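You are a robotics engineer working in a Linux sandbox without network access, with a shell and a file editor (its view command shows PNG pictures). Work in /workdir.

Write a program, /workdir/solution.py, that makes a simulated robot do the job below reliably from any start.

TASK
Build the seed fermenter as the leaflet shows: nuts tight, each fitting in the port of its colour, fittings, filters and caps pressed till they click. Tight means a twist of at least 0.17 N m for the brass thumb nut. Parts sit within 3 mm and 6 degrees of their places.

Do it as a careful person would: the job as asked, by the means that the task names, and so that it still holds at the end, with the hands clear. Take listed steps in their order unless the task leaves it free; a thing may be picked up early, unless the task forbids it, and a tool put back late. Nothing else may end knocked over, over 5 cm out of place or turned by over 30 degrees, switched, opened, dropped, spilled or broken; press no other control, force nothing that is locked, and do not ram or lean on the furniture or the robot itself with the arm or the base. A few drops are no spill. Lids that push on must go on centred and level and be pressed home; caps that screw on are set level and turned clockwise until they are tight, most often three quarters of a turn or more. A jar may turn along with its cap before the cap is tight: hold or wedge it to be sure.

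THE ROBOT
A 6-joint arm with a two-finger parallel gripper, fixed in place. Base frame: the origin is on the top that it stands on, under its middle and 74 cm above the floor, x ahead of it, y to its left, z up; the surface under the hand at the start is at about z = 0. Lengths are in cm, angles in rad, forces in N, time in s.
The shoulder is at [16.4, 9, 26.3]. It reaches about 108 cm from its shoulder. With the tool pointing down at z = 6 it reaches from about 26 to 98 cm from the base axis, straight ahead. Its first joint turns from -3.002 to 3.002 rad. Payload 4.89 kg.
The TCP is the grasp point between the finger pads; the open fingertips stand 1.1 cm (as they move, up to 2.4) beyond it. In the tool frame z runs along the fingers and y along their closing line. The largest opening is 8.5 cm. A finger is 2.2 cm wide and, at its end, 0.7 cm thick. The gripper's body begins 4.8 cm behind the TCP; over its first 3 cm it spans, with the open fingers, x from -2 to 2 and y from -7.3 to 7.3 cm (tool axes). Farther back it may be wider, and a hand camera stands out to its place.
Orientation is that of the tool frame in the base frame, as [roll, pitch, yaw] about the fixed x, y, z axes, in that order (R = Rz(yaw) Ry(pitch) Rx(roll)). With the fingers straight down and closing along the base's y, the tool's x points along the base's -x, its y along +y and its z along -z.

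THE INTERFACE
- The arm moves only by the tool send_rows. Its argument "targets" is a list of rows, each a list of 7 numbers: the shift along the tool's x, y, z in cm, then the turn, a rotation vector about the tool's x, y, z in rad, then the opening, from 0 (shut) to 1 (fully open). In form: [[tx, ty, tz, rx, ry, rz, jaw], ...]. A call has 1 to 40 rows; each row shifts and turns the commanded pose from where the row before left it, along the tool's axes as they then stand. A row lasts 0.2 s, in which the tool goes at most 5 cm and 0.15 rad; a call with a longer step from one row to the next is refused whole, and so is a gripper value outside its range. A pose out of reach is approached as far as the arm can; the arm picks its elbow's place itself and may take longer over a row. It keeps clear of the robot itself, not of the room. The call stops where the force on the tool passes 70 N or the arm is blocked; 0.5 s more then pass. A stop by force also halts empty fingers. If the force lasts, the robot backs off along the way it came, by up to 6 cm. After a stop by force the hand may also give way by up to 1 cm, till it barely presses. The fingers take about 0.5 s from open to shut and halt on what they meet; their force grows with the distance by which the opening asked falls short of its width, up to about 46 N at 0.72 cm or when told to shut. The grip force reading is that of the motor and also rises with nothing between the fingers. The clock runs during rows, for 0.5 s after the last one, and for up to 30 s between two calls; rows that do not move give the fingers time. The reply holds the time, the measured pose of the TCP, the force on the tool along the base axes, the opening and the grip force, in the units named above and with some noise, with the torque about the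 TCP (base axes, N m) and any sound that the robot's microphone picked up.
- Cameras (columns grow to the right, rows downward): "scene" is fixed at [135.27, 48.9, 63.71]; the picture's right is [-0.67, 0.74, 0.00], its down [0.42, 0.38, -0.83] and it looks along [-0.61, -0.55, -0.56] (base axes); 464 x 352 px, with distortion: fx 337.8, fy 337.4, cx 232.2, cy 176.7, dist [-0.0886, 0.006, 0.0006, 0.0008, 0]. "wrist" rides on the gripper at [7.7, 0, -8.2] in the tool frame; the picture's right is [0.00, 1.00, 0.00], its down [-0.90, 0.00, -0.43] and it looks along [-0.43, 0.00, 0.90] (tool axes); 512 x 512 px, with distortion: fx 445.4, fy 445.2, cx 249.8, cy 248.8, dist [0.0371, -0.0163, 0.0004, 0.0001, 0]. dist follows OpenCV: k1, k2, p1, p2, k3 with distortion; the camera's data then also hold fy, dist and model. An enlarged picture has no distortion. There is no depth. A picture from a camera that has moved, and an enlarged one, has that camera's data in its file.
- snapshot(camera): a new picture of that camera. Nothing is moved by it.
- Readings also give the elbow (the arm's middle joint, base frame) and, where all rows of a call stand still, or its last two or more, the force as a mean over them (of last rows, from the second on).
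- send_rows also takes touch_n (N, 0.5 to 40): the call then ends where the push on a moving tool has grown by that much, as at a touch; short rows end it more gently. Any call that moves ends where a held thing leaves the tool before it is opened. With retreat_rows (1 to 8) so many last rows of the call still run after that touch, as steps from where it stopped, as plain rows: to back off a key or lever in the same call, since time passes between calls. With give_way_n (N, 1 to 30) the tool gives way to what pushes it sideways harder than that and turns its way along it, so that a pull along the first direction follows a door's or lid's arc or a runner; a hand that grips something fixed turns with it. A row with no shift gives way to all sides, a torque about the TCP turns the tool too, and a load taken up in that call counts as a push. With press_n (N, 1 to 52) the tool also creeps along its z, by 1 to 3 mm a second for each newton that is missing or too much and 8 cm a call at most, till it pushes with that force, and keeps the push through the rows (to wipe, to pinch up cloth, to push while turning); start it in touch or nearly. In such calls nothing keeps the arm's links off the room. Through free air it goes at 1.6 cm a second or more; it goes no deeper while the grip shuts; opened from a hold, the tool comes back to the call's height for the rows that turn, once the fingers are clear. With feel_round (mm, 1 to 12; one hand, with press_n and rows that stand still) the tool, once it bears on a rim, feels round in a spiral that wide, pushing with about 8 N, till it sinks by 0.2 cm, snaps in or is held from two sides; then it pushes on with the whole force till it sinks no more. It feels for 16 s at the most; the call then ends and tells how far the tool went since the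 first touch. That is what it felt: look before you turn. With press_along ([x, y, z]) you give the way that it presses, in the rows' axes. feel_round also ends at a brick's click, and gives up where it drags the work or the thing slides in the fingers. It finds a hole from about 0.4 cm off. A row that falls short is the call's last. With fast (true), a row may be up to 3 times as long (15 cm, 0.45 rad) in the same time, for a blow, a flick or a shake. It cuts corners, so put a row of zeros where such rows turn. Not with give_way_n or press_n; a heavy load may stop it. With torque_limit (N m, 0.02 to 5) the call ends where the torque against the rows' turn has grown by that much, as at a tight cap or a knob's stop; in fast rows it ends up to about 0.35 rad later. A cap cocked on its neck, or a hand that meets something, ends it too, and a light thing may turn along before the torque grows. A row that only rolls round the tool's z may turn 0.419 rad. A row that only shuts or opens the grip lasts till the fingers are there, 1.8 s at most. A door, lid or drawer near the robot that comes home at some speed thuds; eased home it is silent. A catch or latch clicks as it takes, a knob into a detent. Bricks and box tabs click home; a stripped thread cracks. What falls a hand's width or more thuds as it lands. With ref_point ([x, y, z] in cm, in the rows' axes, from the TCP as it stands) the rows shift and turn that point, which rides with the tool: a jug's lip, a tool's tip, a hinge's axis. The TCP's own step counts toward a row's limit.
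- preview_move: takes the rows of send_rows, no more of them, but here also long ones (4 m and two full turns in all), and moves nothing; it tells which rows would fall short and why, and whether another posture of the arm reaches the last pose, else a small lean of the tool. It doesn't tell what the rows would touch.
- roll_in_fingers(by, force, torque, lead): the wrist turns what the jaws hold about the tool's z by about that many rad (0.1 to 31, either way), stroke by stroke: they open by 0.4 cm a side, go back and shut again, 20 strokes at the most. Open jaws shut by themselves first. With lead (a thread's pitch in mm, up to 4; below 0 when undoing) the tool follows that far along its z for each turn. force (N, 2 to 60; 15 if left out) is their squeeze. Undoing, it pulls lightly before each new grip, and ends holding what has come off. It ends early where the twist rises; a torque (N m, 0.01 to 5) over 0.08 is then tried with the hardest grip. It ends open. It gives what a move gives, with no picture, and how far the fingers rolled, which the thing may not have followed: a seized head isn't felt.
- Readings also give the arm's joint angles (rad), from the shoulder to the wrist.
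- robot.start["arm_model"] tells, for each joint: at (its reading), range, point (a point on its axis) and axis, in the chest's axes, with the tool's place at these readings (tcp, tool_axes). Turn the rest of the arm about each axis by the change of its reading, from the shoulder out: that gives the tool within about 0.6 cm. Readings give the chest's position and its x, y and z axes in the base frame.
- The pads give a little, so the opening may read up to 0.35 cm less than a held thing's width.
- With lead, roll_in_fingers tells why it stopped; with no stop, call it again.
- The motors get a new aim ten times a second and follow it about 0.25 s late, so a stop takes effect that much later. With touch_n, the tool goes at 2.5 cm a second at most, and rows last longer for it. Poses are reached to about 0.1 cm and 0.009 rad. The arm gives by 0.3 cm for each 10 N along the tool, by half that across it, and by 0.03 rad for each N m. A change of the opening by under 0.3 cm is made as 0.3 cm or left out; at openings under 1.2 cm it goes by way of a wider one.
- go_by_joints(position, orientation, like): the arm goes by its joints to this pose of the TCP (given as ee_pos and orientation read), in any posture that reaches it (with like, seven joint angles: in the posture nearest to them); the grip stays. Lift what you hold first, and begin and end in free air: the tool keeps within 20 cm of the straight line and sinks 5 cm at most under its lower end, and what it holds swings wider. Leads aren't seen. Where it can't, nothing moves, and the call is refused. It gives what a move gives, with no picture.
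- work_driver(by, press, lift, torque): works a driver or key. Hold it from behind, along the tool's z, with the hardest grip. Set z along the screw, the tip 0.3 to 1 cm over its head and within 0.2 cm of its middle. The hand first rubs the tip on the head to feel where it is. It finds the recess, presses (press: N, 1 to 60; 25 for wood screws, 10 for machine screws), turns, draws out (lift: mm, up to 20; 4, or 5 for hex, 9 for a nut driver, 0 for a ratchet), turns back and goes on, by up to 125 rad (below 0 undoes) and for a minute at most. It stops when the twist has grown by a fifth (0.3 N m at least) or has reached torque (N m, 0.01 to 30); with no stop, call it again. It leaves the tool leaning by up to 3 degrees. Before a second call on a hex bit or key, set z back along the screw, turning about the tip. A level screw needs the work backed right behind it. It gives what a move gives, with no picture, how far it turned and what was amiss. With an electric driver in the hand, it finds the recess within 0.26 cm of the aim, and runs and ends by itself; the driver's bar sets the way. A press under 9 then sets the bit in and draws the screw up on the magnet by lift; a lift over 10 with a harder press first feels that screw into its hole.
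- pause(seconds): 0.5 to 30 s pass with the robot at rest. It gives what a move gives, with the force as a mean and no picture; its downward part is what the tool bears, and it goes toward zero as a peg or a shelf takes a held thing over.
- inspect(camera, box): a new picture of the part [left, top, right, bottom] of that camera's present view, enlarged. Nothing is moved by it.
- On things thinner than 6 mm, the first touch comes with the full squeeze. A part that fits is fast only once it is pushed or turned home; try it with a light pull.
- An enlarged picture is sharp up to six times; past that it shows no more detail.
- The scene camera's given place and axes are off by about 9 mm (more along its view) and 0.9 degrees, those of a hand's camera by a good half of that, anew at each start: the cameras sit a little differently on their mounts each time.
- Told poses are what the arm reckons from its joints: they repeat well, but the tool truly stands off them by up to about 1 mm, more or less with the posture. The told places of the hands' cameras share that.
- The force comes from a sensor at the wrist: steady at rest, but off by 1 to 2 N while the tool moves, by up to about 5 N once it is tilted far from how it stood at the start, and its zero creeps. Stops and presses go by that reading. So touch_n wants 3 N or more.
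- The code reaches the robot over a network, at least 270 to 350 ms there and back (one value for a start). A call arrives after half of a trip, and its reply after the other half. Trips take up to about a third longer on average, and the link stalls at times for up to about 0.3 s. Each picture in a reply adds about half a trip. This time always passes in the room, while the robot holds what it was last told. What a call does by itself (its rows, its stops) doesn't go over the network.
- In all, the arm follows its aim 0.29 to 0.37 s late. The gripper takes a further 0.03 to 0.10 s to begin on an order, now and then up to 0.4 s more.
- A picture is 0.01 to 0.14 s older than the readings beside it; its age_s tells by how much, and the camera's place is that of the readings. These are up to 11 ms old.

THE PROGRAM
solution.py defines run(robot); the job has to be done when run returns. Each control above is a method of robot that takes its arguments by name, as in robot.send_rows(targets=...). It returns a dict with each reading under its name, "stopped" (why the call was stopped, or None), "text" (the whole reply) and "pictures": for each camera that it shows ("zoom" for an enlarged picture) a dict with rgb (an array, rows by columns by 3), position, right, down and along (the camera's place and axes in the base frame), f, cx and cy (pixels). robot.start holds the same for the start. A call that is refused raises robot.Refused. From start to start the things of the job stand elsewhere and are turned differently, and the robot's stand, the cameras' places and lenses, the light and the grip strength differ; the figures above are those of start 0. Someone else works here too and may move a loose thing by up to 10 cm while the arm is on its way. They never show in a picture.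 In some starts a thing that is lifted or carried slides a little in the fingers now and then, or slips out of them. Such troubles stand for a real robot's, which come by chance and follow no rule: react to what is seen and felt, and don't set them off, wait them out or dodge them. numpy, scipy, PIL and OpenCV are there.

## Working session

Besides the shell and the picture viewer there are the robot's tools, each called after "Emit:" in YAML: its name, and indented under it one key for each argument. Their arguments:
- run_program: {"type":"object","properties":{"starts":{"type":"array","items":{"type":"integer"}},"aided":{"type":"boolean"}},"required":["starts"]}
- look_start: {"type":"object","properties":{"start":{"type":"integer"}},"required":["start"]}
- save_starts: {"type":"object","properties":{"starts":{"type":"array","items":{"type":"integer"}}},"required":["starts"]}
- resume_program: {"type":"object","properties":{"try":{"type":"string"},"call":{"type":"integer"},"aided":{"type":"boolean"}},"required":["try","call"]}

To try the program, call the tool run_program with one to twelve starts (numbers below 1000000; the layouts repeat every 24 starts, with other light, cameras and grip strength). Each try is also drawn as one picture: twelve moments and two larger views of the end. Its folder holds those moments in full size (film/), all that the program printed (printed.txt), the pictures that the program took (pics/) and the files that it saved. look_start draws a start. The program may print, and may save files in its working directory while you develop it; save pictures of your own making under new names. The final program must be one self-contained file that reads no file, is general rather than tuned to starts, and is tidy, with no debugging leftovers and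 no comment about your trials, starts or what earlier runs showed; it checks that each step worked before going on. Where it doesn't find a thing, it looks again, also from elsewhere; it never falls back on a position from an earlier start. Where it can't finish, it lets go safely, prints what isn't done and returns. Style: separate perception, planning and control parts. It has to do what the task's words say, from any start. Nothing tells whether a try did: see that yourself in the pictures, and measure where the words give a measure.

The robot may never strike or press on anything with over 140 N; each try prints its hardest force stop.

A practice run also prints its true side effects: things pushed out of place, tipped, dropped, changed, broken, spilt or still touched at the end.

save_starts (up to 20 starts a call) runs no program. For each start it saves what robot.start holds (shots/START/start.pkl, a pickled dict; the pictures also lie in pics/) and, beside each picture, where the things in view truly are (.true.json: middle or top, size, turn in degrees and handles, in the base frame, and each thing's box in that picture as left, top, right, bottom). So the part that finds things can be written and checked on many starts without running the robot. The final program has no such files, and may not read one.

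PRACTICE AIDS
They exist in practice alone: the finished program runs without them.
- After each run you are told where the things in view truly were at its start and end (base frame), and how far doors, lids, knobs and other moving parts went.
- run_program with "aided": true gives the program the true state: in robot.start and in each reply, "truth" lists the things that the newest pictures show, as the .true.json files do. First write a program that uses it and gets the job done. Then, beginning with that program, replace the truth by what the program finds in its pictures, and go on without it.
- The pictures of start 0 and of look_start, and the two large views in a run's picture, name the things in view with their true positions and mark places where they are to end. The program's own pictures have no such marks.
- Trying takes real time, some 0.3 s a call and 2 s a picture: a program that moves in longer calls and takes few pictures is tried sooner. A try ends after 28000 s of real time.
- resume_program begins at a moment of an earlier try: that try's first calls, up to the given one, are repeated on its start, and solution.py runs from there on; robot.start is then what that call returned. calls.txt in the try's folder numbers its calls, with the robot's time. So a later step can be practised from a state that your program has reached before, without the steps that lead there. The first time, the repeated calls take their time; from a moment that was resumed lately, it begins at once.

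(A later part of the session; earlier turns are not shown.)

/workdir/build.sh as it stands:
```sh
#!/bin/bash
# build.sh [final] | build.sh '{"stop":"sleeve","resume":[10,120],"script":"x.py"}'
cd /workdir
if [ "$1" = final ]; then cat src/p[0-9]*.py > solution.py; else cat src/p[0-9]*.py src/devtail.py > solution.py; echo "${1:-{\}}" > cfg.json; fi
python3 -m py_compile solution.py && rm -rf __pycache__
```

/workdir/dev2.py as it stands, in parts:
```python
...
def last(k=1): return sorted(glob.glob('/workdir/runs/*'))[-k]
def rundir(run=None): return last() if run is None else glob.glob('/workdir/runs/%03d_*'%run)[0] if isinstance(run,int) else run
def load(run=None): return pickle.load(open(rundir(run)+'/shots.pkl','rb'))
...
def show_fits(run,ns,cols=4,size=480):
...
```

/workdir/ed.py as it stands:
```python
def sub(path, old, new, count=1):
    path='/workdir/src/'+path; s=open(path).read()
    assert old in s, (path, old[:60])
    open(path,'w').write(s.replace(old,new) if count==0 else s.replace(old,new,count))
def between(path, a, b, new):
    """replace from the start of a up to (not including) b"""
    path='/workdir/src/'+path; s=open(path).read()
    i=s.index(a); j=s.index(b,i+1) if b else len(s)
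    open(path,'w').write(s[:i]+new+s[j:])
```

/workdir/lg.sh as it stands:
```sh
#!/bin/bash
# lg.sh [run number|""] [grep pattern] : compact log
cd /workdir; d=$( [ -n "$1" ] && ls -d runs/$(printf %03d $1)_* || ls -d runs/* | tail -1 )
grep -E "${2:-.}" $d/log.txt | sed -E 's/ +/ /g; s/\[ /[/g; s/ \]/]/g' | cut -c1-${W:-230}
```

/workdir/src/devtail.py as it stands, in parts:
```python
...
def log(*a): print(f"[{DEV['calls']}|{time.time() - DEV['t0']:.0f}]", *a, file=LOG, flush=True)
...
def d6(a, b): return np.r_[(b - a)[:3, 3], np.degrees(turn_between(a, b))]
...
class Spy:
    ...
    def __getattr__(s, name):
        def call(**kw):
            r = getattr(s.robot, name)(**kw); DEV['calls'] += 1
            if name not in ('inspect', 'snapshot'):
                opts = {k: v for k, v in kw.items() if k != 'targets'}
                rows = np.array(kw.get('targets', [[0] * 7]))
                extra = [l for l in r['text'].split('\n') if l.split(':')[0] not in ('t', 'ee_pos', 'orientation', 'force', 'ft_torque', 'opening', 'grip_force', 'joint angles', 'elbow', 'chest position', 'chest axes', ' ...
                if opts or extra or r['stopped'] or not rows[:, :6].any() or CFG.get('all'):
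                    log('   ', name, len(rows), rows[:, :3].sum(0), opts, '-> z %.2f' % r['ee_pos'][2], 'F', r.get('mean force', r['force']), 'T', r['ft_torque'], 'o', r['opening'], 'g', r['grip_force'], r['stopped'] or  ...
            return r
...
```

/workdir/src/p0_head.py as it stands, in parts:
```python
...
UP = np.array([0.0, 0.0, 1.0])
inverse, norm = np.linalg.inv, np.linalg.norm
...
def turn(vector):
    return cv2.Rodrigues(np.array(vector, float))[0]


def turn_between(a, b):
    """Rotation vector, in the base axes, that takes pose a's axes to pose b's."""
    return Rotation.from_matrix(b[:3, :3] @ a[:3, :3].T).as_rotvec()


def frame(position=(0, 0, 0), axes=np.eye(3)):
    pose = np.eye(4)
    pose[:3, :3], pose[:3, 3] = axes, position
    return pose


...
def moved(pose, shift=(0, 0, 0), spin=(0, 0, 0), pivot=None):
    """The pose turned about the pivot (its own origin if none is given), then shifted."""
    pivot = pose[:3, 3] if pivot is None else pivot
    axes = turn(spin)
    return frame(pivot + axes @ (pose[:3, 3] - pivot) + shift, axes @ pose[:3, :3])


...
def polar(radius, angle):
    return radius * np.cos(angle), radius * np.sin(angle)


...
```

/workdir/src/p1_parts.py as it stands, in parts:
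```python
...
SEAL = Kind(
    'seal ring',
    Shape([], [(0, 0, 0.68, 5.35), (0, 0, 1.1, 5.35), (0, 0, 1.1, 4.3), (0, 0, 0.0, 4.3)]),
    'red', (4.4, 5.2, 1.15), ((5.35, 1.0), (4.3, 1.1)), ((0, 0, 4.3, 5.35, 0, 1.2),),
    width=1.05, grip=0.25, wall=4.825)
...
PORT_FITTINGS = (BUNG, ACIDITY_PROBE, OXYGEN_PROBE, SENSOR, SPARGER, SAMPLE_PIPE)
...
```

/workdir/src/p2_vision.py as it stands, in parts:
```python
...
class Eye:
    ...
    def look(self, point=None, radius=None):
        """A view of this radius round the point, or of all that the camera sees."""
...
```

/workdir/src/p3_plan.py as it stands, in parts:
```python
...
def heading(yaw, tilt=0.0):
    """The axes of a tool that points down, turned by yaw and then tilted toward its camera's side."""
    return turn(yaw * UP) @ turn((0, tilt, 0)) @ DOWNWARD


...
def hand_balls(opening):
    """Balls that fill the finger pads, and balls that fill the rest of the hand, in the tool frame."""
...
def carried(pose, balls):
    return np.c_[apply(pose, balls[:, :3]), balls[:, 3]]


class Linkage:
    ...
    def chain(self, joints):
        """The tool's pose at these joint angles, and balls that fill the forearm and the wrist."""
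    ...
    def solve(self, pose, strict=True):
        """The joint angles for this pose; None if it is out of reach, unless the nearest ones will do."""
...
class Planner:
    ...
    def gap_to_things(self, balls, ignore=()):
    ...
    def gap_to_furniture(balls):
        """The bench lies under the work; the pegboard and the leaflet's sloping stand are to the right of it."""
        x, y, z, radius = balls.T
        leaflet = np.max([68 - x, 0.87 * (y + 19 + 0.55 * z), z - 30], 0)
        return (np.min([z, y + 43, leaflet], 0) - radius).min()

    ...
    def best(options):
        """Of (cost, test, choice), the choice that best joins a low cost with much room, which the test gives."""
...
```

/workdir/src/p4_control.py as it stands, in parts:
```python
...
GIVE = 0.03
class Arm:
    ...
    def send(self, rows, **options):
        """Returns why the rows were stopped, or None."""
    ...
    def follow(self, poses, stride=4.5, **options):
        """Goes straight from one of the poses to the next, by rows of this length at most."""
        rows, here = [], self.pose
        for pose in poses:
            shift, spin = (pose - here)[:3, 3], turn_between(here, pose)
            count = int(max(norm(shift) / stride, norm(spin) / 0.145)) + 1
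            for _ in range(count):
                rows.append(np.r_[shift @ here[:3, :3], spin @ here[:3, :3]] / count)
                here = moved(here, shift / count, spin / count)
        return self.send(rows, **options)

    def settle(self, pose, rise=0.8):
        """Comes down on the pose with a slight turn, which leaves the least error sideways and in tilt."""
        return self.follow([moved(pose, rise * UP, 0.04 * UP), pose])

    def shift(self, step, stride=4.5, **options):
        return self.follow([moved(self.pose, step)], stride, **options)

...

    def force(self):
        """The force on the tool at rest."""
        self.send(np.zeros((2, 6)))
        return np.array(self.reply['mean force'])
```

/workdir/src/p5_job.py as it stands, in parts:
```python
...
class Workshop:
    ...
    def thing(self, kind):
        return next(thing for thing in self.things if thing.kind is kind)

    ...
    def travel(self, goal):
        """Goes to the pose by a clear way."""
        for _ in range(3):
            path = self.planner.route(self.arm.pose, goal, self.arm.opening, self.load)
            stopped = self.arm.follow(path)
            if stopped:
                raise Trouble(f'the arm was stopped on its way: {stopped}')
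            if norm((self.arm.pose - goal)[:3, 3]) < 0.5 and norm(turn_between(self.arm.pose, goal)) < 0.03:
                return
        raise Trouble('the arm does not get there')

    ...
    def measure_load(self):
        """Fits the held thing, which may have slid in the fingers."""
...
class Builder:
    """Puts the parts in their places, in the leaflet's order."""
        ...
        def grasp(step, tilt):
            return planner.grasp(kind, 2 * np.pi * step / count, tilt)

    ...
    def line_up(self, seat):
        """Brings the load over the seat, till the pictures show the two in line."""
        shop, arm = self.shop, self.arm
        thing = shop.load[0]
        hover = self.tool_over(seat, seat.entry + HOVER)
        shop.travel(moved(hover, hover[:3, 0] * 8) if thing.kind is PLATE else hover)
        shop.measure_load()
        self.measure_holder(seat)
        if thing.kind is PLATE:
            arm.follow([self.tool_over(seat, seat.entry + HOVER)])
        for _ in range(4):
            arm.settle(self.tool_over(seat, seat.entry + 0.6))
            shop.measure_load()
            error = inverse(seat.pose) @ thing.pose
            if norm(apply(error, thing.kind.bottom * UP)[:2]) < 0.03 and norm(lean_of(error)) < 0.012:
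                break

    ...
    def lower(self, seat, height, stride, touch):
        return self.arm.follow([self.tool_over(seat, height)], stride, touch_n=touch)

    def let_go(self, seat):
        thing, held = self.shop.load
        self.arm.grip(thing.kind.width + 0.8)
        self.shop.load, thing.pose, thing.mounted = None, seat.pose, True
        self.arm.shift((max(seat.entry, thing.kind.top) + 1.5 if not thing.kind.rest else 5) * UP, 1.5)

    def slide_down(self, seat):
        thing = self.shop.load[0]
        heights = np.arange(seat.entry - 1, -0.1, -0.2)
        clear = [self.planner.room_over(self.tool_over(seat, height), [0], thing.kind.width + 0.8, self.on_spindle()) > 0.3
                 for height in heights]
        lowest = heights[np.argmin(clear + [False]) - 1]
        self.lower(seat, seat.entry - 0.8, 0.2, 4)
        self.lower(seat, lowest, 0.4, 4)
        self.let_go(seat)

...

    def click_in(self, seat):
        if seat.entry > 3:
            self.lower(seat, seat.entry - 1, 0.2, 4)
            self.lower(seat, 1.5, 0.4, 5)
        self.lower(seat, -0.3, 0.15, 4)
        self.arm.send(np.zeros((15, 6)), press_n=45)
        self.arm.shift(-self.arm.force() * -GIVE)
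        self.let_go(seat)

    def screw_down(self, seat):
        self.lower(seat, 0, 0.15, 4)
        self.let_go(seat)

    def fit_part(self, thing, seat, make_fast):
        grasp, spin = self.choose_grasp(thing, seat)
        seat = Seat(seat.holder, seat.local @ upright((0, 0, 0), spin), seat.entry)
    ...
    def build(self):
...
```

```bash
cd /workdir && ./lg.sh
```

```text
[74|46] == CHECKPOINT turbine real 46s t 102.1
[74|46] grasp turbine yaw -77 tilt 0 spin -180 0.1s
[75|47] send_rows 2 [0. 0. 0.] {} -> z 34.71 F [0.54, 0.19, 0.3] T [-0.04, 0.08, 0.01] o 2.72 g 0.0 
[77|50] fit turbine [77] q 0.78 d [0.026 -0.005 -0.057 0. 0. 0.009] at [92.584 2.212 -0.023 0. 0. -6.704]
[79|52] send_rows 3 [-0.041 0.042 1.182] {'touch_n': 6} -> z 4.29 F [0.6, 0.9, 0.2] T [-0.13, 0.09, 0.02] o 2.72 g 0.1 
[80|53] fit turbine [80] q 0.01 d [0.1 -0.461 0.005 0. 0. -0.988] at [92.683 1.751 -0.019 0. 0. -7.693]
[80|53] !! TROUBLE the turbine is not where it was
[82|55] send_rows 2 [0. 0. 0.] {} -> z 9.31 F [0.94, 0.2, 0.05] T [-0.03, 0.11, 0.0] o 8.52 g 0.0 
[85|58] identify turbine [88.6 9.052 0.033] -> [88.679 9.036 0.033 0. 0. -3.174] q 0.79
[85|58] == CHECKPOINT turbine real 58s t 117.7
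[85|58] grasp turbine yaw 7 tilt 0 spin 180 0.1s
[86|59] send_rows 2 [0. 0. 0.] {} -> z 33.32 F [0.89, 0.45, 0.17] T [-0.08, 0.15, 0.0] o 2.76 g 0.1 
[88|61] fit turbine [88] q 0.77 d [0.005 0.02 0.035 0. 0. -0.006] at [88.684 9.055 0.069 0. 0. -3.181]
[90|63] send_rows 4 [0.003 0.039 1.226] {'touch_n': 6} -> z 4.33 F [0.1, 0.1, 0.4] T [-0.01, 0.04, 0.02] o 2.76 g 0.0 
[91|64] fit turbine [91] q 0.76 d [0.006 -0.012 -0.018 0. 0. 0.046] at [88.691 9.044 0.051 0. 0. -3.135]
[91|64] fit turbine [88, 91] q 0.76 d [0.003 0.006 -0.001 0. 0. -0.109] at [88.693 9.049 0.05 0. 0. -3.243]
[92|65] send_rows 2 [0. 0. 0.] {} -> z 4.33 F [0.29, -0.06, 0.33] T [0.01, 0.11, 0.01] o 1.48 g 45.5 
[94|67] fit turbine [94] q 0.66 d [-0.007 0.025 0.008 -0.013 0.221 -0.032] at [88.699 9.051 2.508 0.405 0.117 -3.264]
[96|70] fit turbine [96] q 0.76 d [-0.003 0.011 0.001 0.013 0.039 0.424] at [72.108 -1.446 14.592 -0.323 -0.328 -7.517]
[98|72] fit vessel [98] q 0.69 d [0.005 0.012 0.022 0. 0. -0.043] at [72.083 -1.466 0.067 0. 0. 172.134]
[98|72] fit vessel [97, 98] q 0.69 d [0.002 0.006 0.016 0. 0. -0.013] at [72.086 -1.46 0.083 0. 0. 172.121]
[100|74] fit turbine [100] q 0.78 d [-0. 0.001 0.003 0.011 -0.017 0.158] at [72.085 -1.525 12.153 0.093 -0.008 -7.79]
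[102|76] fit turbine [102] q 0.75 d [0.002 0.001 0.001 0.013 -0.06 0.012] at [72.066 -1.379 12.203 0.054 0.045 -7.784]
[104|78] fit turbine [104] q 0.76 d [-0.001 0.001 0.001 0.01 0.001 0.026] at [72.132 -1.527 12.208 0.062 0.077 -7.641]
[106|80] fit turbine [106] q 0.76 d [-0.004 -0. 0.003 0.01 0.031 0.032] at [72.053 -1.459 12.164 0.047 0.063 -7.997]
[107|82] send_rows 7 [-0.028 -0.006 1.381] {'touch_n': 4} -> z 14.98 F [0.4, 0.2, -0.3] T [-0.03, 0.08, 0.01] o 1.48 g 45.6 
[108|85] send_rows 13 [0.006 0.003 4.955] {'touch_n': 4} -> z 10.09 F [1.2, 0.4, -0.1] T [-0.07, 0.24, 0.02] o 1.48 g 46.2 
[109|87] send_rows 2 [0. 0. 0.] {} -> z 10.07 F [1.03, 0.03, 0.15] T [0.0, 0.16, 0.02] o 2.36 g 0.1 
[110|88] == CHECKPOINT sleeve real 88s t 154.1
[110|88] grasp sleeve yaw -30 tilt 0 spin -180 0.1s
[111|89] send_rows 2 [0. 0. 0.] {} -> z 19.18 F [1.23, 0.21, -0.49] T [-0.05, 0.2, 0.01] o 2.76 g 0.0 
[113|90] fit sleeve [113] q 1.00 d [0.01 0.034 0.041 0. 0. 0.] at [85.995 1.729 0.074 0. 0. 0.]
[115|92] send_rows 4 [0.024 0.002 1.56] {'touch_n': 6} -> z 3.64 F [0.5, 0.9, 0.4] T [-0.14, 0.09, 0.01] o 2.76 g 0.0 
[116|93] fit sleeve [116] q 0.97 d [-0.008 -0.028 0.013 0. 0. 0.] at [85.987 1.701 0.086 0. 0. 0.]
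[116|93] fit sleeve [113, 116] q 0.93 d [-0.022 0.03 0.042 0. 0. 0.] at [85.966 1.731 0.128 0. 0. 0.]
[117|94] send_rows 2 [0. 0. 0.] {} -> z 3.66 F [0.3, 0.82, 0.53] T [-0.1, 0.03, 0.01] o 1.48 g 45.8 
[119|96] fit sleeve [119] q 0.78 d [0.02 0.002 -0.057 0.14 0.219 -0.] at [85.945 1.774 2.57 -0.15 -0.223 -0.004]
[121|100] fit sleeve [121] q 0.83 d [0.012 -0.007 -0.02 0.058 0.058 -0.] at [72.165 -1.561 14.52 0.206 -0.224 -7.728]
[123|101] fit vessel [123] q 0.66 d [0.028 -0.027 -0.023 0. 0. 0.004] at [72.114 -1.487 0.06 0. 0. 172.125]
[123|101] fit vessel [122, 123] q 0.70 d [0.005 0.008 -0.01 0. 0. 0.043] at [72.118 -1.479 0.05 0. 0. 172.168]
[125|104] fit sleeve [125] q 0.82 d [0.005 -0.003 -0.01 0.05 0.032 0.] at [72.111 -1.422 12.135 -0.16 0.037 -7.844]
[127|106] fit sleeve [127] q 0.83 d [0.002 -0.002 -0.004 0.03 0.007 0.] at [72.129 -1.428 12.121 -0.172 0.11 -7.85]
[129|108] fit sleeve [129] q 0.84 d [0.001 -0. -0.001 0.007 -0.019 0.] at [72.07 -1.512 12.232 0.086 -0.064 -7.857]
[131|110] fit sleeve [131] q 0.84 d [0. 0. -0.001 0.019 0.003 0.] at [72.143 -1.465 12.146 0.056 -0.016 -7.714]
[132|113] send_rows 7 [0.021 -0.026 1.396] {'touch_n': 4} -> z 14.93 F [0.3, 0.4, 0.0] T [-0.03, 0.11, 0.01] o 1.48 g 45.5 stopped in row 7: the force on the tool changed by as much as was asked; the commanded pose now lies on the
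[133|116] send_rows 13 [0.047 -0.017 4.973] {'touch_n': 4} -> z 12.50 F [-0.2, 0.9, -0.2] T [-0.08, 0.03, 0.01] o 1.48 g 46.0 stopped in row 9: the force on the tool changed by as much as was asked; the commanded pose now lies on 
[134|117] send_rows 2 [0. 0. 0.] {} -> z 12.50 F [0.13, 0.48, -0.02] T [-0.05, 0.02, 0.01] o 2.36 g 0.1 
[135|118] == CHECKPOINT impeller real 118s t 186.7
[135|118] grasp impeller yaw -24 tilt 5 spin -120 0.1s
[136|119] send_rows 2 [0. 0. 0.] {} -> z 19.24 F [0.74, 0.02, -0.59] T [-0.01, 0.13, 0.0] o 2.76 g 0.1 
[138|121] fit impeller [138] q 0.81 d [-0.004 0.05 -0.011 0. 0. 0.067] at [98.131 8.608 0.022 0. 0. 36.548]
[140|123] send_rows 3 [0.155 0.047 1.183] {'touch_n': 6} -> z 4.52 F [0.6, 0.0, 0.6] T [-0.01, 0.11, 0.01] o 2.76 g 0.0 
[141|124] fit impeller [141] q 0.83 d [0.017 -0.001 0.025 0. 0. -0.208] at [98.148 8.606 0.047 0. 0. 36.34]
[141|124] fit impeller [138, 141] q 0.79 d [-0.051 0.021 0.054 0. 0. 0.239] at [98.097 8.628 0.101 0. 0. 36.579]
[142|125] send_rows 2 [0. 0. 0.] {} -> z 4.47 F [0.58, 0.12, 0.62] T [0.0, 0.09, 0.0] o 1.44 g 46.3 
[144|127] fit impeller [144] q 0.23 d [0.032 0.005 0.034 0.061 0.14 0.019] at [98.142 8.578 2.605 0.322 0.21 36.626]
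[144|127] fit impeller [144] q 0.77 d [0.228 0.009 -0.208 0.71 1.261 -0.594] at [98.338 8.582 2.363 -0.33 -0.911 36.014]
[146|132] fit impeller [146] q 0.71 d [-0.009 0.004 0.006 -0.001 0.13 0.147] at [72.059 -1.412 14.733 -0.098 -0.67 52.074]
[148|134] fit vessel [148] q 0.70 d [-0.027 0.01 0.011 0. 0. -0.024] at [72.092 -1.469 0.061 0. 0. 172.144]
[148|134] fit vessel [147, 148] q 0.72 d [0.001 0.007 0.011 0. 0. 0.038] at [72.093 -1.462 0.072 0. 0. 172.182]
[150|136] fit impeller [150] q 0.73 d [-0.014 0.004 0.009 0.008 0.142 0.082] at [72.125 -1.43 12.152 0.082 0.137 52.401]
[152|139] fit impeller [152] q 0.73 d [-0.011 0.003 0.009 0.005 0.088 0.054] at [72.088 -1.496 12.199 -0.253 -0.179 52.022]
[154|141] fit impeller [154] q 0.73 d [-0.012 0.001 0.009 0.007 0.058 -0.003] at [72.044 -1.451 12.132 -0.004 0.019 52.248]
[156|143] fit impeller [156] q 0.70 d [-0.002 0. 0.003 -0.008 -0.038 -0.007] at [72.101 -1.429 12.232 0.063 0.156 52.203]
[157|146] send_rows 8 [0.166 -0.036 1.45] {'touch_n': 4} -> z 15.35 F [1.6, 0.0, 1.2] T [-0.07, 0.13, -0.01] o 1.44 g 45.7 
[158|149] send_rows 7 [0.358 -0.03 2.398] {'touch_n': 4} -> z 15.00 F [0.9, 0.1, -0.3] T [-0.08, 0.05, -0.02] o 1.44 g 45.6 stopped in row 3: the force on the tool changed by as much as was asked; the commanded pose now lies on th
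[159|150] send_rows 2 [0. 0. 0.] {} -> z 15.05 F [0.84, 0.31, -0.33] T [-0.06, 0.17, -0.03] o 2.32 g 0.0 
[160|151] == CHECKPOINT spindle cap real 151s t 219.9
[160|151] grasp spindle cap yaw -0 tilt 5 spin 180 0.3s
[161|152] send_rows 2 [0. 0. 0.] {} -> z 19.75 F [0.94, -0.16, -0.5] T [0.02, 0.15, 0.0] o 2.72 g 0.0 
[163|155] fit spindle cap [163] q 0.91 d [0.026 0.045 -0.023 0. 0. 0.] at [98.026 -0.08 0.01 0. 0. 0.]
[165|157] send_rows 5 [0.19 0.018 1.644] {'touch_n': 6} -> z 2.89 F [0.9, 0.3, 1.0] T [-0.06, 0.17, 0.0] o 2.72 g 0.0 
[166|157] fit spindle cap [166] q 0.86 d [0.009 -0.017 0.046 0. 0. 0.] at [98.035 -0.096 0.056 0. 0. 0.]
[166|157] fit spindle cap [163, 166] q 0.76 d [-0.042 0.006 0.042 0. 0. 0.] at [97.993 -0.09 0.098 0. 0. 0.]
[167|159] send_rows 2 [0. 0. 0.] {} -> z 2.92 F [0.98, 0.25, 1.17] T [-0.04, 0.14, 0.01] o 1.48 g 45.9 
[169|161] fit spindle cap [169] q 0.85 d [0.008 -0.004 -0.064 -0.003 0.631 0.004] at [97.962 -0.047 2.525 -0.38 -0.967 -0.002]
[171|167] fit spindle cap [171] q 0.85 d [0.017 -0.006 -0.021 0.001 0.022 -0.] at [72.053 -1.484 14.565 0.258 -0.208 -7.573]
[173|169] fit vessel [173] q 0.71 d [-0.014 -0.003 -0.013 0. 0. -0.051] at [72.079 -1.465 0.059 0. 0. 172.131]
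[173|169] fit vessel [172, 173] q 0.70 d [0. 0.007 0.014 0. 0. 0.079] at [72.079 -1.458 0.074 0. 0. 172.21]
[175|172] fit spindle cap [175] q 0.84 d [0.009 -0.001 -0.008 -0.001 -0.059 0.001] at [72.122 -1.447 12.107 -0.088 0.17 -7.87]
[177|174] fit spindle cap [177] q 0.83 d [0.001 -0.001 -0.001 -0.003 -0.083 0.001] at [72.114 -1.46 12.15 -0.042 0.339 -7.622]
[179|177] fit spindle cap [179] q 0.84 d [0. 0.001 -0.001 0.017 0.067 0.001] at [72.076 -1.469 12.181 -0.191 -0.236 -7.984]
[180|182] send_rows 12 [0.178 0.017 1.699] {'touch_n': 4} -> z 13.90 F [0.1, -0.1, 1.8] T [0.02, 0.02, 0.01] o 1.48 g 45.6 stopped in row 12: the force on the tool changed by as much as was asked; the commanded pose now lies on th
[181|192] send_rows 15 [0. 0. 0.] {'press_n': 45} -> z 12.96 F [-11.7, 3.11, 35.5] T [0.14, 0.37, -0.05] o 1.44 g 45.3 ['heard: snap']
[182|198] send_rows 2 [0. 0. 0.] {} -> z 12.91 F [-9.06, 1.47, 37.25] T [0.1, 0.32, 0.0] o 1.44 g 46.4 
[184|207] send_rows 2 [0. 0. 0.] {} -> z 12.90 F [0.73, -0.35, 0.69] T [0.05, 0.07, 0.01] o 2.36 g 0.0 
[185|208] == CHECKPOINT seal ring real 208s t 257.7
[185|208] halted
[185|208] END real 208s
```

```bash
cd /workdir && W=420 ./lg.sh 12 "stopped in" | head -1; cat > x1.py <<'E'
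arm,eye,shop=job.arm,job.eye,job.shop
shop.travel(frame((70,8,22),heading(0.3)))
eye.look(); aim=arm.pose.copy(); home=aim.copy()
rng=np.random.default_rng(0)
def go(poses,stride=4.5,still=0,**k):
    global aim
    arm.pose=aim.copy()
    rows=[];here=aim
    for pose,n in poses:
        shift, spin = (pose - here)[:3, 3], turn_between(here, pose)
        for _ in range(n):
            rows.append(np.r_[shift @ here[:3, :3], spin @ here[:3, :3]] / n); here = moved(here, shift / n, spin / n)
    arm.send(rows+[np.zeros(6)]*still,**k); aim=here
pats={'1row':lambda T:[(moved(T,.8*UP,.04*UP),1),(T,1)],
 'noyaw':lambda T:[(moved(T,.8*UP),1),(T,1)],
 'slow':lambda T:[(moved(T,.8*UP,.04*UP),1),(T,8)],
 'slownoyaw':lambda T:[(moved(T,.8*UP),1),(T,8)],
 'wait':lambda T:[(moved(T,.8*UP,.04*UP),1),(moved(T,.8*UP,.04*UP),3),(T,3)],
 'direct':lambda T:[(T,1)]}
for name,f in pats.items():
    E=[]
    for k in range(6):
        T=moved(home,np.r_[rng.uniform(-.2,.2,2),0],np.r_[rng.uniform(-.01,.01,2),0]); go(f(T)); eye.look(); E.append(d6(aim,arm.pose))
    E=np.array(E); log(name,'mean',E.mean(0),'std',E.std(0)); pickle.dump(E,open(name+'.pkl','wb'))
E
./build.sh '{"script":"x1.py","resume":[11,74]}'
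```

```text
[132|113] send_rows 7 [0.021 -0.026 1.396] {'touch_n': 4} -> z 14.93 F [0.3, 0.4, 0.0] T [-0.03, 0.11, 0.01] o 1.48 g 45.5 stopped in row 7: the force on the tool changed by as much as was asked; the commanded pose now lies on the row's line, as far along as the tool got ["stopped in row 7: the force on the tool changed by as much as was asked; the commanded pose now lies on the row's line, as far along as the tool g
```

Emit:
resume_program:
  try: "011_start0"
  call: 74

```text
start 0: the program ran to its end; ended at 195 s after 74 calls; force stops 0; side effects: none; picture: runs/013_start0/film.png
truly, at the start (base frame, cm): fermenter vessel middle [72.0, -1.3, 7.5], turned 172.0 degrees; steel turbine middle [92.5, 2.4, 1.2], turned 173.0 degrees; white spacer sleeve middle [85.9, 1.9, 1.0], turned -148.0 degrees; teal impeller middle [97.8, 8.9, 1.2], turned 157.0 degrees; red seal ring middle [110.8, -2.2, 0.6], turned -161.0 degrees; beige head plate middle [93.1, -10.7, 1.7], turned -179.0 degrees; purple spindle cap middle [97.9, 0.1, 0.7], turned -149.0 degrees; brass thumb nut middle [63.8, 12.2, 0.9], turned -179.0 degrees; brass thumb nut middle [50.7, -6.5, 0.9], turned -173.0 degrees; brass thumb nut middle [41.4, -2.5, 0.9], turned -144.0 degrees; red acidity probe middle [39.3, -18.7, 7.1], turned 169.0 degrees; blue oxygen probe middle [56.6, -22.0, 7.1], turned 169.0 degrees; yellow temperature sensor middle [43.6, -19.5, 7.0], turned 169.0 degrees; green air sparger middle [34.9, -17.9, 7.5], turned 169.0 degrees; orange sample pipe middle [52.2, -21.2, 7.0], turned 169.0 degrees; black blanking bung middle [60.9, -22.8, 9.8], turned 169.0 degrees
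truly, at the end (base frame, cm): fermenter vessel middle [72.0, -1.3, 7.5], turned 172.0 degrees; steel turbine middle [92.5, 2.4, 1.2], turned 173.0 degrees; white spacer sleeve middle [85.9, 1.9, 1.0], turned -148.0 degrees; teal impeller middle [97.8, 8.9, 1.2], turned 157.0 degrees; red seal ring middle [110.8, -2.2, 0.6], turned -161.0 degrees; beige head plate middle [93.1, -10.7, 1.7], turned -179.0 degrees; purple spindle cap middle [97.9, 0.1, 0.7], turned -149.0 degrees; brass thumb nut middle [63.8, 12.2, 0.9], turned -179.0 degrees; brass thumb nut middle [50.7, -6.5, 0.9], turned -173.0 degrees; brass thumb nut middle [41.4, -2.5, 0.9], turned -144.0 degrees; red acidity probe middle [39.3, -18.7, 7.1], turned 169.0 degrees; blue oxygen probe middle [56.6, -22.0, 7.1], turned 169.0 degrees; green air sparger middle [34.9, -17.9, 7.5], turned 169.0 degrees; orange sample pipe middle [52.2, -21.2, 7.0], turned 169.0 degrees; black blanking bung middle [60.9, -22.8, 9.8], turned 169.0 degrees; green inlet filter middle [56.9, 7.2, 1.5], turned -153.0 degrees
```

```bash
cd /workdir && ./lg.sh; python3 -c "
from dev2 import *
for n in ('1row','slow','direct'): print(n); print(pickle.load(open(last()+'/'+n+'.pkl','rb')))"
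```

```text
[88|10] 1row mean [0.005 -0.006 0.01 -0.019 -0.037 0.106] std [0.02 0.022 0.01 0.09 0.114 0.105]
[100|18] noyaw mean [0.028 -0.011 0.01 -0.052 0.096 -0.018] std [0.021 0.03 0.007 0.071 0.175 0.014]
[112|29] slow mean [0.043 -0.004 -0.01 0.039 0.053 0.045] std [0.013 0.016 0.025 0.099 0.143 0.082]
[124|40] slownoyaw mean [0.048 0.003 0.002 -0.108 0.058 0.039] std [0.013 0.017 0.01 0.125 0.108 0.008]
[136|50] wait mean [-0.027 0.004 -0.029 -0.033 -0.055 -0.016] std [0.02 0.018 0.035 0.099 0.104 0.07]
[148|57] direct mean [-0.013 -0.001 -0.075 0.037 -0.17 -0.] std [0.026 0.038 0.011 0.145 0.127 0.006]
[148|57] END real 57s
1row
[[-0.012  0.007  0.023  0.056  0.159  0.088]
 [-0.005 -0.023  0.024  0.132 -0.134  0.28 ]
 [ 0.018  0.012 -0.005 -0.131  0.058  0.181]
 [-0.015  0.013  0.008 -0.069 -0.177 -0.011]
 [ 0.003 -0.046  0.001 -0.012 -0.069  0.119]
 [ 0.044  0.003  0.01  -0.089 -0.06  -0.022]]
slow
[[ 0.038 -0.012 -0.025  0.12   0.085  0.212]
 [ 0.018  0.005 -0.054 -0.026  0.135 -0.013]
 [ 0.05  -0.033  0.021  0.075  0.28   0.071]
 [ 0.046 -0.008 -0.004 -0.051 -0.065 -0.038]
 [ 0.052  0.011 -0.009  0.197 -0.17   0.006]
 [ 0.055  0.012  0.013 -0.079  0.054  0.034]]
direct
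[[ 0.04  -0.032 -0.091  0.094 -0.337  0.003]
 [-0.017 -0.017 -0.081  0.186  0.056 -0.001]
 [-0.028  0.042 -0.085 -0.186 -0.285 -0.005]
 [-0.042 -0.007 -0.064  0.156 -0.126 -0.001]
 [-0.029 -0.049 -0.059  0.112 -0.126  0.01 ]
 [-0.004  0.058 -0.071 -0.14  -0.204 -0.008]]
```

```bash
cd /workdir
python3 - <<'E'
from ed import *
between('p4_control.py','    def settle(','    def shift','''    def settle(self, pose):
        """Comes slowly down on the pose from just above it, which is the move that repeats best."""
        return self.follow([moved(pose, height * UP) for height in np.linspace(0.8, 0, 8)])

''')
sub('p4_control.py','''    def force(self):''','''    def heard(self, *sounds):
        return any(sound in self.reply['text'].partition('heard:')[2] for sound in sounds)

    def force(self):''')
sub('p5_job.py',"        for _ in range(4):\n            arm.settle","        for _ in range(3):\n            arm.settle")
sub('p5_job.py',"< 0.03 and norm(lean_of","< 0.04 and norm(lean_of")
between('p5_job.py','    def click_in(','    def screw_down','''    def click_in(self, seat):
        arm = self.arm
        if seat.entry > 3:
            self.lower(seat, seat.entry - 1, 0.2, 8)
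            self.lower(seat, 1.5, 0.4, 10)
        self.lower(seat, 0, 0.15, 6)
        for _ in range(14):
            if arm.heard('snap', 'click') or arm.reply['force'][2] > 42:
                break
            arm.shift(-0.15 * UP, 0.06, touch_n=40)
        self.shop.measure_load()
        arm.shift(GIVE * max(arm.reply['force'][2], 0) * UP)
        self.let_go(seat)

''')
sub('p5_job.py',"self.lower(seat, seat.entry - 0.8, 0.2, 4)\n        self.lower(seat, lowest, 0.4, 4)","self.lower(seat, seat.entry - 0.8, 0.2, 7)\n        self.lower(seat, lowest, 0.4, 8)")
sub('devtail.py',"r['stopped'] or '', extra or '')","(r['stopped'] or '')[:70], [e for e in extra if not e.startswith('stopped')] or '')")
sub('devtail.py',"or not rows[:, :6].any() or","or")
E
./build.sh '{"stop":"thumb nut","resume":[12,160]}'
```

```text
(no output)
```

Emit:
resume_program:
  try: "012_start0"
  call: 160

```text
start 0: the program ran to its end; ended at 270 s after 31 calls; force stops 0; side effects: none; picture: runs/014_start0/film.png
truly, at the start (base frame, cm): fermenter vessel middle [72.0, -1.3, 7.5], turned 172.0 degrees; steel turbine middle [92.5, 2.4, 1.2], turned 173.0 degrees; white spacer sleeve middle [85.9, 1.9, 1.0], turned -148.0 degrees; teal impeller middle [97.8, 8.9, 1.2], turned 157.0 degrees; red seal ring middle [110.8, -2.2, 0.6], turned -161.0 degrees; beige head plate middle [93.1, -10.7, 1.7], turned -179.0 degrees; purple spindle cap middle [97.9, 0.1, 0.7], turned -149.0 degrees; brass thumb nut middle [63.8, 12.2, 0.9], turned -179.0 degrees; brass thumb nut middle [50.7, -6.5, 0.9], turned -173.0 degrees; brass thumb nut middle [41.4, -2.5, 0.9], turned -144.0 degrees; red acidity probe middle [39.3, -18.7, 7.1], turned 169.0 degrees;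 blue oxygen probe middle [56.6, -22.0, 7.1], turned 169.0 degrees; yellow temperature sensor middle [43.6, -19.5, 7.0], turned 169.0 degrees; green air sparger middle [34.9, -17.9, 7.5], turned 169.0 degrees; orange sample pipe middle [52.2, -21.2, 7.0], turned 169.0 degrees; black blanking bung middle [60.9, -22.8, 9.8], turned 169.0 degrees
truly, at the end (base frame, cm): 
EXC
```

```bash
cd /workdir && ./lg.sh
```

```text
[160|71] == CHECKPOINT spindle cap real 71s t 220.9
[160|71] grasp spindle cap yaw -0 tilt 5 spin 180 0.3s
[163|75] fit spindle cap [163] q 0.89 d [0.031 0.069 -0.03 0. 0. 0.] at [98.031 -0.056 0.003 0. 0. 0.]
[165|77] send_rows 5 [0.103 0.024 1.776] {'touch_n': 6} -> z 2.78 F [0.8, 0.2, 0.3] T [-0.03, 0.15, 0.01] o 2.68 g 0.1 
[166|78] fit spindle cap [166] q 0.85 d [-0.013 -0.043 0.055 0. 0. 0.] at [98.018 -0.099 0.058 0. 0. 0.]
[166|78] fit spindle cap [163, 166] q 0.63 d [-0.027 0.008 0.028 0. 0. 0.] at [97.991 -0.092 0.086 0. 0. 0.]
[169|82] fit spindle cap [169] q 0.86 d [0.01 0.008 -0.041 0.011 0.647 0.001] at [98.015 -0.083 2.568 -0.014 -0.626 0.005]
[171|88] fit spindle cap [171] q 0.85 d [0.01 0.004 -0.013 0.037 0.273 -0.002] at [72.11 -1.396 14.511 0.243 -0.427 -7.703]
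[173|89] fit vessel [173] q 0.71 d [-0.015 -0. -0.004 0. 0. -0.049] at [72.078 -1.462 0.067 0. 0. 172.133]
[173|90] fit vessel [172, 173] q 0.69 d [-0.001 0.003 0.017 0. 0. 0.063] at [72.078 -1.459 0.085 0. 0. 172.196]
[175|93] fit spindle cap [175] q 0.86 d [0.004 -0.001 -0.004 0.006 0.025 0.] at [72.126 -1.429 12.218 -0.162 0.017 -8.188]
[177|97] fit spindle cap [177] q 0.85 d [0.001 -0.001 -0.001 0.002 0.031 -0.] at [72.049 -1.496 12.198 -0.165 -0.012 -7.691]
[179|101] fit spindle cap [179] q 0.85 d [0. -0. -0. -0.011 -0.061 -0.] at [72.13 -1.412 12.208 -0.153 0.054 -7.667]
[180|105] send_rows 10 [0.193 -0.047 1.411] {'touch_n': 6} -> z 13.82 F [-1.3, 0.2, 5.2] T [-0.1, 0.1, 0.0] o 1.48 g 46.0 
[181|107] send_rows 3 [0.017 0.001 0.149] {'touch_n': 40} -> z 13.82 F [-1.9, 0.2, 7.3] T [-0.05, 0.15, -0.01] o 1.48 g 45.8 
[182|109] send_rows 3 [0.017 0.001 0.149] {'touch_n': 40} -> z 13.81 F [-3.2, 0.3, 11.5] T [-0.05, 0.17, -0.01] o 1.48 g 45.8 
[183|111] send_rows 3 [0.017 0.001 0.149] {'touch_n': 40} -> z 13.81 F [-2.1, -1.0, 13.5] T [-0.1, 0.13, 0.0] o 1.48 g 46.2 
[184|113] send_rows 3 [0.017 0.001 0.149] {'touch_n': 40} -> z 13.80 F [-2.6, -0.9, 18.0] T [-0.06, 0.2, -0.01] o 1.48 g 46.1 
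[185|115] send_rows 3 [0.017 0.001 0.149] {'touch_n': 40} -> z 13.80 F [-1.5, 0.5, 19.8] T [-0.03, 0.17, 0.0] o 1.48 g 45.5 
[186|118] send_rows 3 [0.017 0.001 0.149] {'touch_n': 40} -> z 13.79 F [-2.9, 0.8, 24.2] T [0.02, 0.16, 0.0] o 1.48 g 45.6 
[187|120] send_rows 3 [0.017 0.001 0.149] {'touch_n': 40} -> z 13.71 F [-3.1, 1.0, 24.5] T [0.01, 0.28, -0.02] o 1.48 g 45.3 ['heard: snap']
[188|121] fit spindle cap [188] q 0.87 d [-0.005 0.001 0.005 0.036 0.258 -0.001] at [72.085 -1.459 10.876 0.274 0.081 -7.712]
[191|125] == CHECKPOINT seal ring real 125s t 270.1
[191|125] !! TROUBLE there is no way to take the seal ring
[191|125] Traceback (most recent call last):
 File "solution.py", line 1415, in run
 else: _run(robot)
 File "solution.py", line 1328, in run
 Builder(robot).build()
 File "solution.py", line 1320, in build
 self.fit_part(thing, seat, make_fast)
 File "solution.py", line 1357, in <lambda>
 File "solution.py", line 1395, in _
 File "solution.py", line 1301, in fit_part
 grasp, spin = self.choose_grasp(thing, seat)
 File "solution.py", line 1357, in <lambda>
 File "solution.py", line 1380, in _
 File "solution.py", line 1204, in choose_grasp
 raise Trouble(f'there is no way to take the {kind.name}')
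<run_path>.Trouble: there is no way to take the seal ring
[191|125] END real 125s
```

```bash
cd /workdir && python3 - <<'E'
s=open('x1.py').read()
s=s[:s.index('pats=')]+'''
def one(T): go([(moved(T,.8*UP),1),(T,7)])
def two(T): go([(moved(T,.8*UP),1)]); go([(T,7)])
def twofast(T): go([(moved(T,.8*UP),1)]); go([(T,1)])
def twoyaw(T): go([(moved(T,.8*UP,.05*UP),1)]); go([(T,1)])
def twoyawslow(T): go([(moved(T,.8*UP,.05*UP),1)]); go([(T,4)])
def side(T): go([(moved(T,(.5,.5,.8),(.02,.02,.02)),1)]); go([(T,1)])
for f in (one,two,twofast,twoyaw,twoyawslow,side):
    E=[]
    for k in range(7):
        T=moved(aim,np.r_[polar(.06,rng.uniform(0,6.3)),0],np.r_[polar(.005,rng.uniform(0,6.3)),0]); f(T); eye.look(); E.append(d6(aim,arm.pose))
    E=np.array(E); log(f.__name__,'mean',E.mean(0),'std',E.std(0)); pickle.dump(E,open(f.__name__+'.pkl','wb'))
'''
open('x1.py','w').write(s)
E
./build.sh '{"script":"x1.py","resume":[11,74]}'
```

```text
(no output)
```

Emit:
resume_program:
  try: "011_start0"
  call: 74

```text
start 0: the program ran to its end; ended at 242 s after 121 calls; force stops 0; side effects: none; picture: runs/015_start0/film.png
truly, at the start (base frame, cm): fermenter vessel middle [72.0, -1.3, 7.5], turned 172.0 degrees; steel turbine middle [92.5, 2.4, 1.2], turned 173.0 degrees; white spacer sleeve middle [85.9, 1.9, 1.0], turned -148.0 degrees; teal impeller middle [97.8, 8.9, 1.2], turned 157.0 degrees; red seal ring middle [110.8, -2.2, 0.6], turned -161.0 degrees; beige head plate middle [93.1, -10.7, 1.7], turned -179.0 degrees; purple spindle cap middle [97.9, 0.1, 0.7], turned -149.0 degrees; brass thumb nut middle [63.8, 12.2, 0.9], turned -179.0 degrees; brass thumb nut middle [50.7, -6.5, 0.9], turned -173.0 degrees; brass thumb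 nut middle [41.4, -2.5, 0.9], turned -144.0 degrees; red acidity probe middle [39.3, -18.7, 7.1], turned 169.0 degrees; blue oxygen probe middle [56.6, -22.0, 7.1], turned 169.0 degrees; yellow temperature sensor middle [43.6, -19.5, 7.0], turned 169.0 degrees; green air sparger middle [34.9, -17.9, 7.5], turned 169.0 degrees; orange sample pipe middle [52.2, -21.2, 7.0], turned 169.0 degrees; black blanking bung middle [60.9, -22.8, 9.8], turned 169.0 degrees
truly, at the end (base frame, cm): fermenter vessel middle [72.0, -1.3, 7.5], turned 172.0 degrees; steel turbine middle [92.5, 2.4, 1.2], turned 173.0 degrees; white spacer sleeve middle [85.9, 1.9, 1.0], turned -148.0 degrees; teal impeller middle [97.8, 8.9, 1.2], turned 157.0 degrees; red seal ring middle [110.8, -2.2, 0.6], turned -161.0 degrees; beige head plate middle [93.1, -10.7, 1.7], turned -179.0 degrees; purple spindle cap middle [97.9, 0.1, 0.7], turned -149.0 degrees; brass thumb nut middle [63.8, 12.2, 0.9], turned -179.0 degrees; brass thumb nut middle [50.7, -6.5, 0.9], turned -173.0 degrees; brass thumb nut middle [41.4, -2.5, 0.9], turned -144.0 degrees; red acidity probe middle [39.3, -18.7, 7.1], turned 169.0 degrees; blue oxygen probe middle [56.6, -22.0, 7.1], turned 169.0 degrees; green air sparger middle [34.9, -17.9, 7.5], turned 169.0 degrees; orange sample pipe middle [52.2, -21.2, 7.0], turned 169.0 degrees; black blanking bung middle [60.9, -22.8, 9.8], turned 169.0 degrees; green inlet filter middle [56.9, 7.2, 1.5], turned -153.0 degrees
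```

```bash
cd /workdir && ./lg.sh; python3 -c "
from dev2 import *
for n in ('one','two','twoyaw'): print(n); print(pickle.load(open(last()+'/'+n+'.pkl','rb')))"
```

```text
[90|15] one mean [0.02 0.005 0.119 -0.082 -0.01 -0.033] std [0.02 0.028 0.065 0.158 0.123 0.005]
[111|31] two mean [0.005 0.072 0.343 -0.04 0.02 -0.025] std [0.026 0.025 0.054 0.174 0.097 0.003]
[132|43] twofast mean [0.012 0.127 0.415 0.012 -0.014 -0.016] std [0.026 0.022 0.025 0.138 0.152 0.008]
[153|55] twoyaw mean [-0.006 0.112 0.418 -0.022 0.095 0.109] std [0.025 0.027 0.02 0.079 0.106 0.072]
[174|70] twoyawslow mean [-0.035 0.17 0.428 -0. 0.097 0.106] std [0.045 0.031 0.023 0.114 0.084 0.125]
[195|83] side mean [-0.104 0.208 0.456 -0.064 0.077 -0.002] std [0.011 0.03 0.026 0.127 0.132 0.067]
[195|83] END real 83s
one
[[ 0.039  0.043  0.009  0.053 -0.273 -0.04 ]
 [ 0.035 -0.021  0.053  0.119  0.013 -0.032]
 [ 0.022  0.016  0.124 -0.115  0.157 -0.033]
 [ 0.035  0.03   0.113 -0.102 -0.027 -0.036]
 [ 0.015 -0.042  0.165 -0.36   0.064 -0.037]
 [-0.026  0.022  0.148  0.052  0.031 -0.032]
 [ 0.017 -0.01   0.219 -0.222 -0.039 -0.022]]
two
[[ 0.047  0.032  0.272  0.019  0.037 -0.021]
 [ 0.017  0.077  0.282  0.295  0.113 -0.021]
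 [ 0.019  0.058  0.347 -0.164  0.027 -0.025]
 [ 0.005  0.081  0.302  0.011  0.144 -0.026]
 [-0.042  0.07   0.396 -0.197  0.058 -0.028]
 [-0.007  0.121  0.387  0.021 -0.135 -0.027]
 [-0.007  0.061  0.417 -0.264 -0.105 -0.027]]
twoyaw
[[ 0.014  0.095  0.382 -0.052  0.066  0.203]
 [ 0.009  0.14   0.438 -0.032 -0.042  0.027]
 [ 0.009  0.07   0.395  0.094  0.081  0.11 ]
 [ 0.021  0.11   0.416 -0.077  0.312  0.057]
 [-0.051  0.095  0.428 -0.093  0.013  0.031]
 [-0.006  0.118  0.437 -0.1    0.076  0.22 ]
 [-0.036  0.156  0.432  0.103  0.161  0.116]]
```

```bash
cd /workdir
cat >> dev2.py <<'E'
def job_at(run,call):
    st=pickle.load(open(rundir(run)+'/ck%04d.pkl'%call,'rb'))
    class R: start=st['start']
    s=Builder(R)
    for t, d in zip(s.shop.things, st['things']): vars(t).update(d)
    vars(s.eye).update(st['eye']); vars(s.arm).update(st['arm'])
    s.ports = {k: st['ports'][k.name] for k in PORT_FITTINGS}
    s.shop.load = st['load'] and (s.shop.things[st['load'][0]], st['load'][1])
    return s
E
python3 - <<'E'
from ed import *
between('p4_control.py','''        rows, here = [], self.pose''','    def settle','''        rows, here, last = [], self.pose, self.pose
        for pose in poses:
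            shift, spin = (pose - last)[:3, 3], turn_between(last, pose)
            count = int(max(norm(shift) / stride, norm(spin) / 0.145)) + 1
            for share in np.arange(1, count + 1) / count:
                goal, axes = moved(last, share * shift, share * spin), here[:3, :3]
                step, twist = np.round((goal - here)[:3, 3] @ axes, 2), np.round(turn_between(here, goal) @ axes, 3)
                rows.append(np.r_[step, twist])
                here = here @ frame(step, turn(twist))
            last = pose
        return self.send(rows, **options)

''')
sub('p4_control.py','''        """Comes slowly down on the pose from just above it, which is the move that repeats best."""
        return self.follow([moved(pose, height * UP) for height in np.linspace(0.8, 0, 8)])''','''        """Comes down on the pose from just above it."""
        return self.follow([moved(pose, height * UP) for height in (0.8, 0.4, 0.2, 0)])''')
sub('p5_job.py',"< 0.04 and norm(lean_of","< 0.07 and norm(lean_of")
E
cat > t6.py <<'E'
from dev2 import *
b=job_at(14,191); P=b.planner; L=P.linkage; th=b.shop.thing(SEAL); print(th.pose[:3,3])
L.limits[2,0]=0.05
for tilt in (20,25,30,35,40,45,50,55):
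    out=[]
    for yaw in range(0,360,10):
        T=th.pose@P.grasp(SEAL,np.radians(yaw),np.radians(tilt)); q=L.solve(T)
        if q is not None:
            pose,arm=L.chain(q); pads,rest=(carried(pose,x) for x in hand_balls(2.25))
            out.append('%d: q3 %.2f arm %.1f/%.1f hand %.1f/%.1f'%(yaw,q[2],P.gap_to_things(arm,(th,)),P.gap_to_furniture(arm),P.gap_to_things(rest,(th,)),P.gap_to_furniture(rest)))
    print(tilt,' | '.join(out))
E
python3 t6.py
```

```text
[110.939  -2.39    0.033]
20 
25 
30 
35 140: q3 0.14 arm 0.4/9.6 hand 3.6/2.4 | 150: q3 0.27 arm 1.1/7.4 hand 4.4/2.4
40 140: q3 0.29 arm -0.1/9.0 hand 3.3/2.2 | 150: q3 0.39 arm -0.2/7.0 hand 4.0/2.2 | 180: q3 0.29 arm 2.8/0.1 hand 5.6/2.2
45 130: q3 0.06 arm -1.1/7.6 hand 2.9/2.1 | 140: q3 0.35 arm -1.1/6.7 hand 3.0/2.1 | 150: q3 0.45 arm -1.9/6.1 hand 3.6/2.1 | 180: q3 0.40 arm 2.2/-1.0 hand 4.7/2.1 | 190: q3 0.22 arm 4.0/-3.1 hand 5.1/2.1
50 130: q3 0.08 arm -3.2/5.1 hand 2.7/1.9 | 140: q3 0.37 arm -2.4/4.2 hand 2.7/1.9 | 150: q3 0.48 arm -3.6/3.7 hand 3.2/1.9 | 190: q3 0.30 arm 2.7/-4.5 hand 4.1/1.9
55 140: q3 0.35 arm -4.7/1.6 hand 2.3/1.7 | 150: q3 0.48 arm -4.2/1.1 hand 2.8/1.7 | 190: q3 0.33 arm 0.7/-5.9 hand 3.2/1.7
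```

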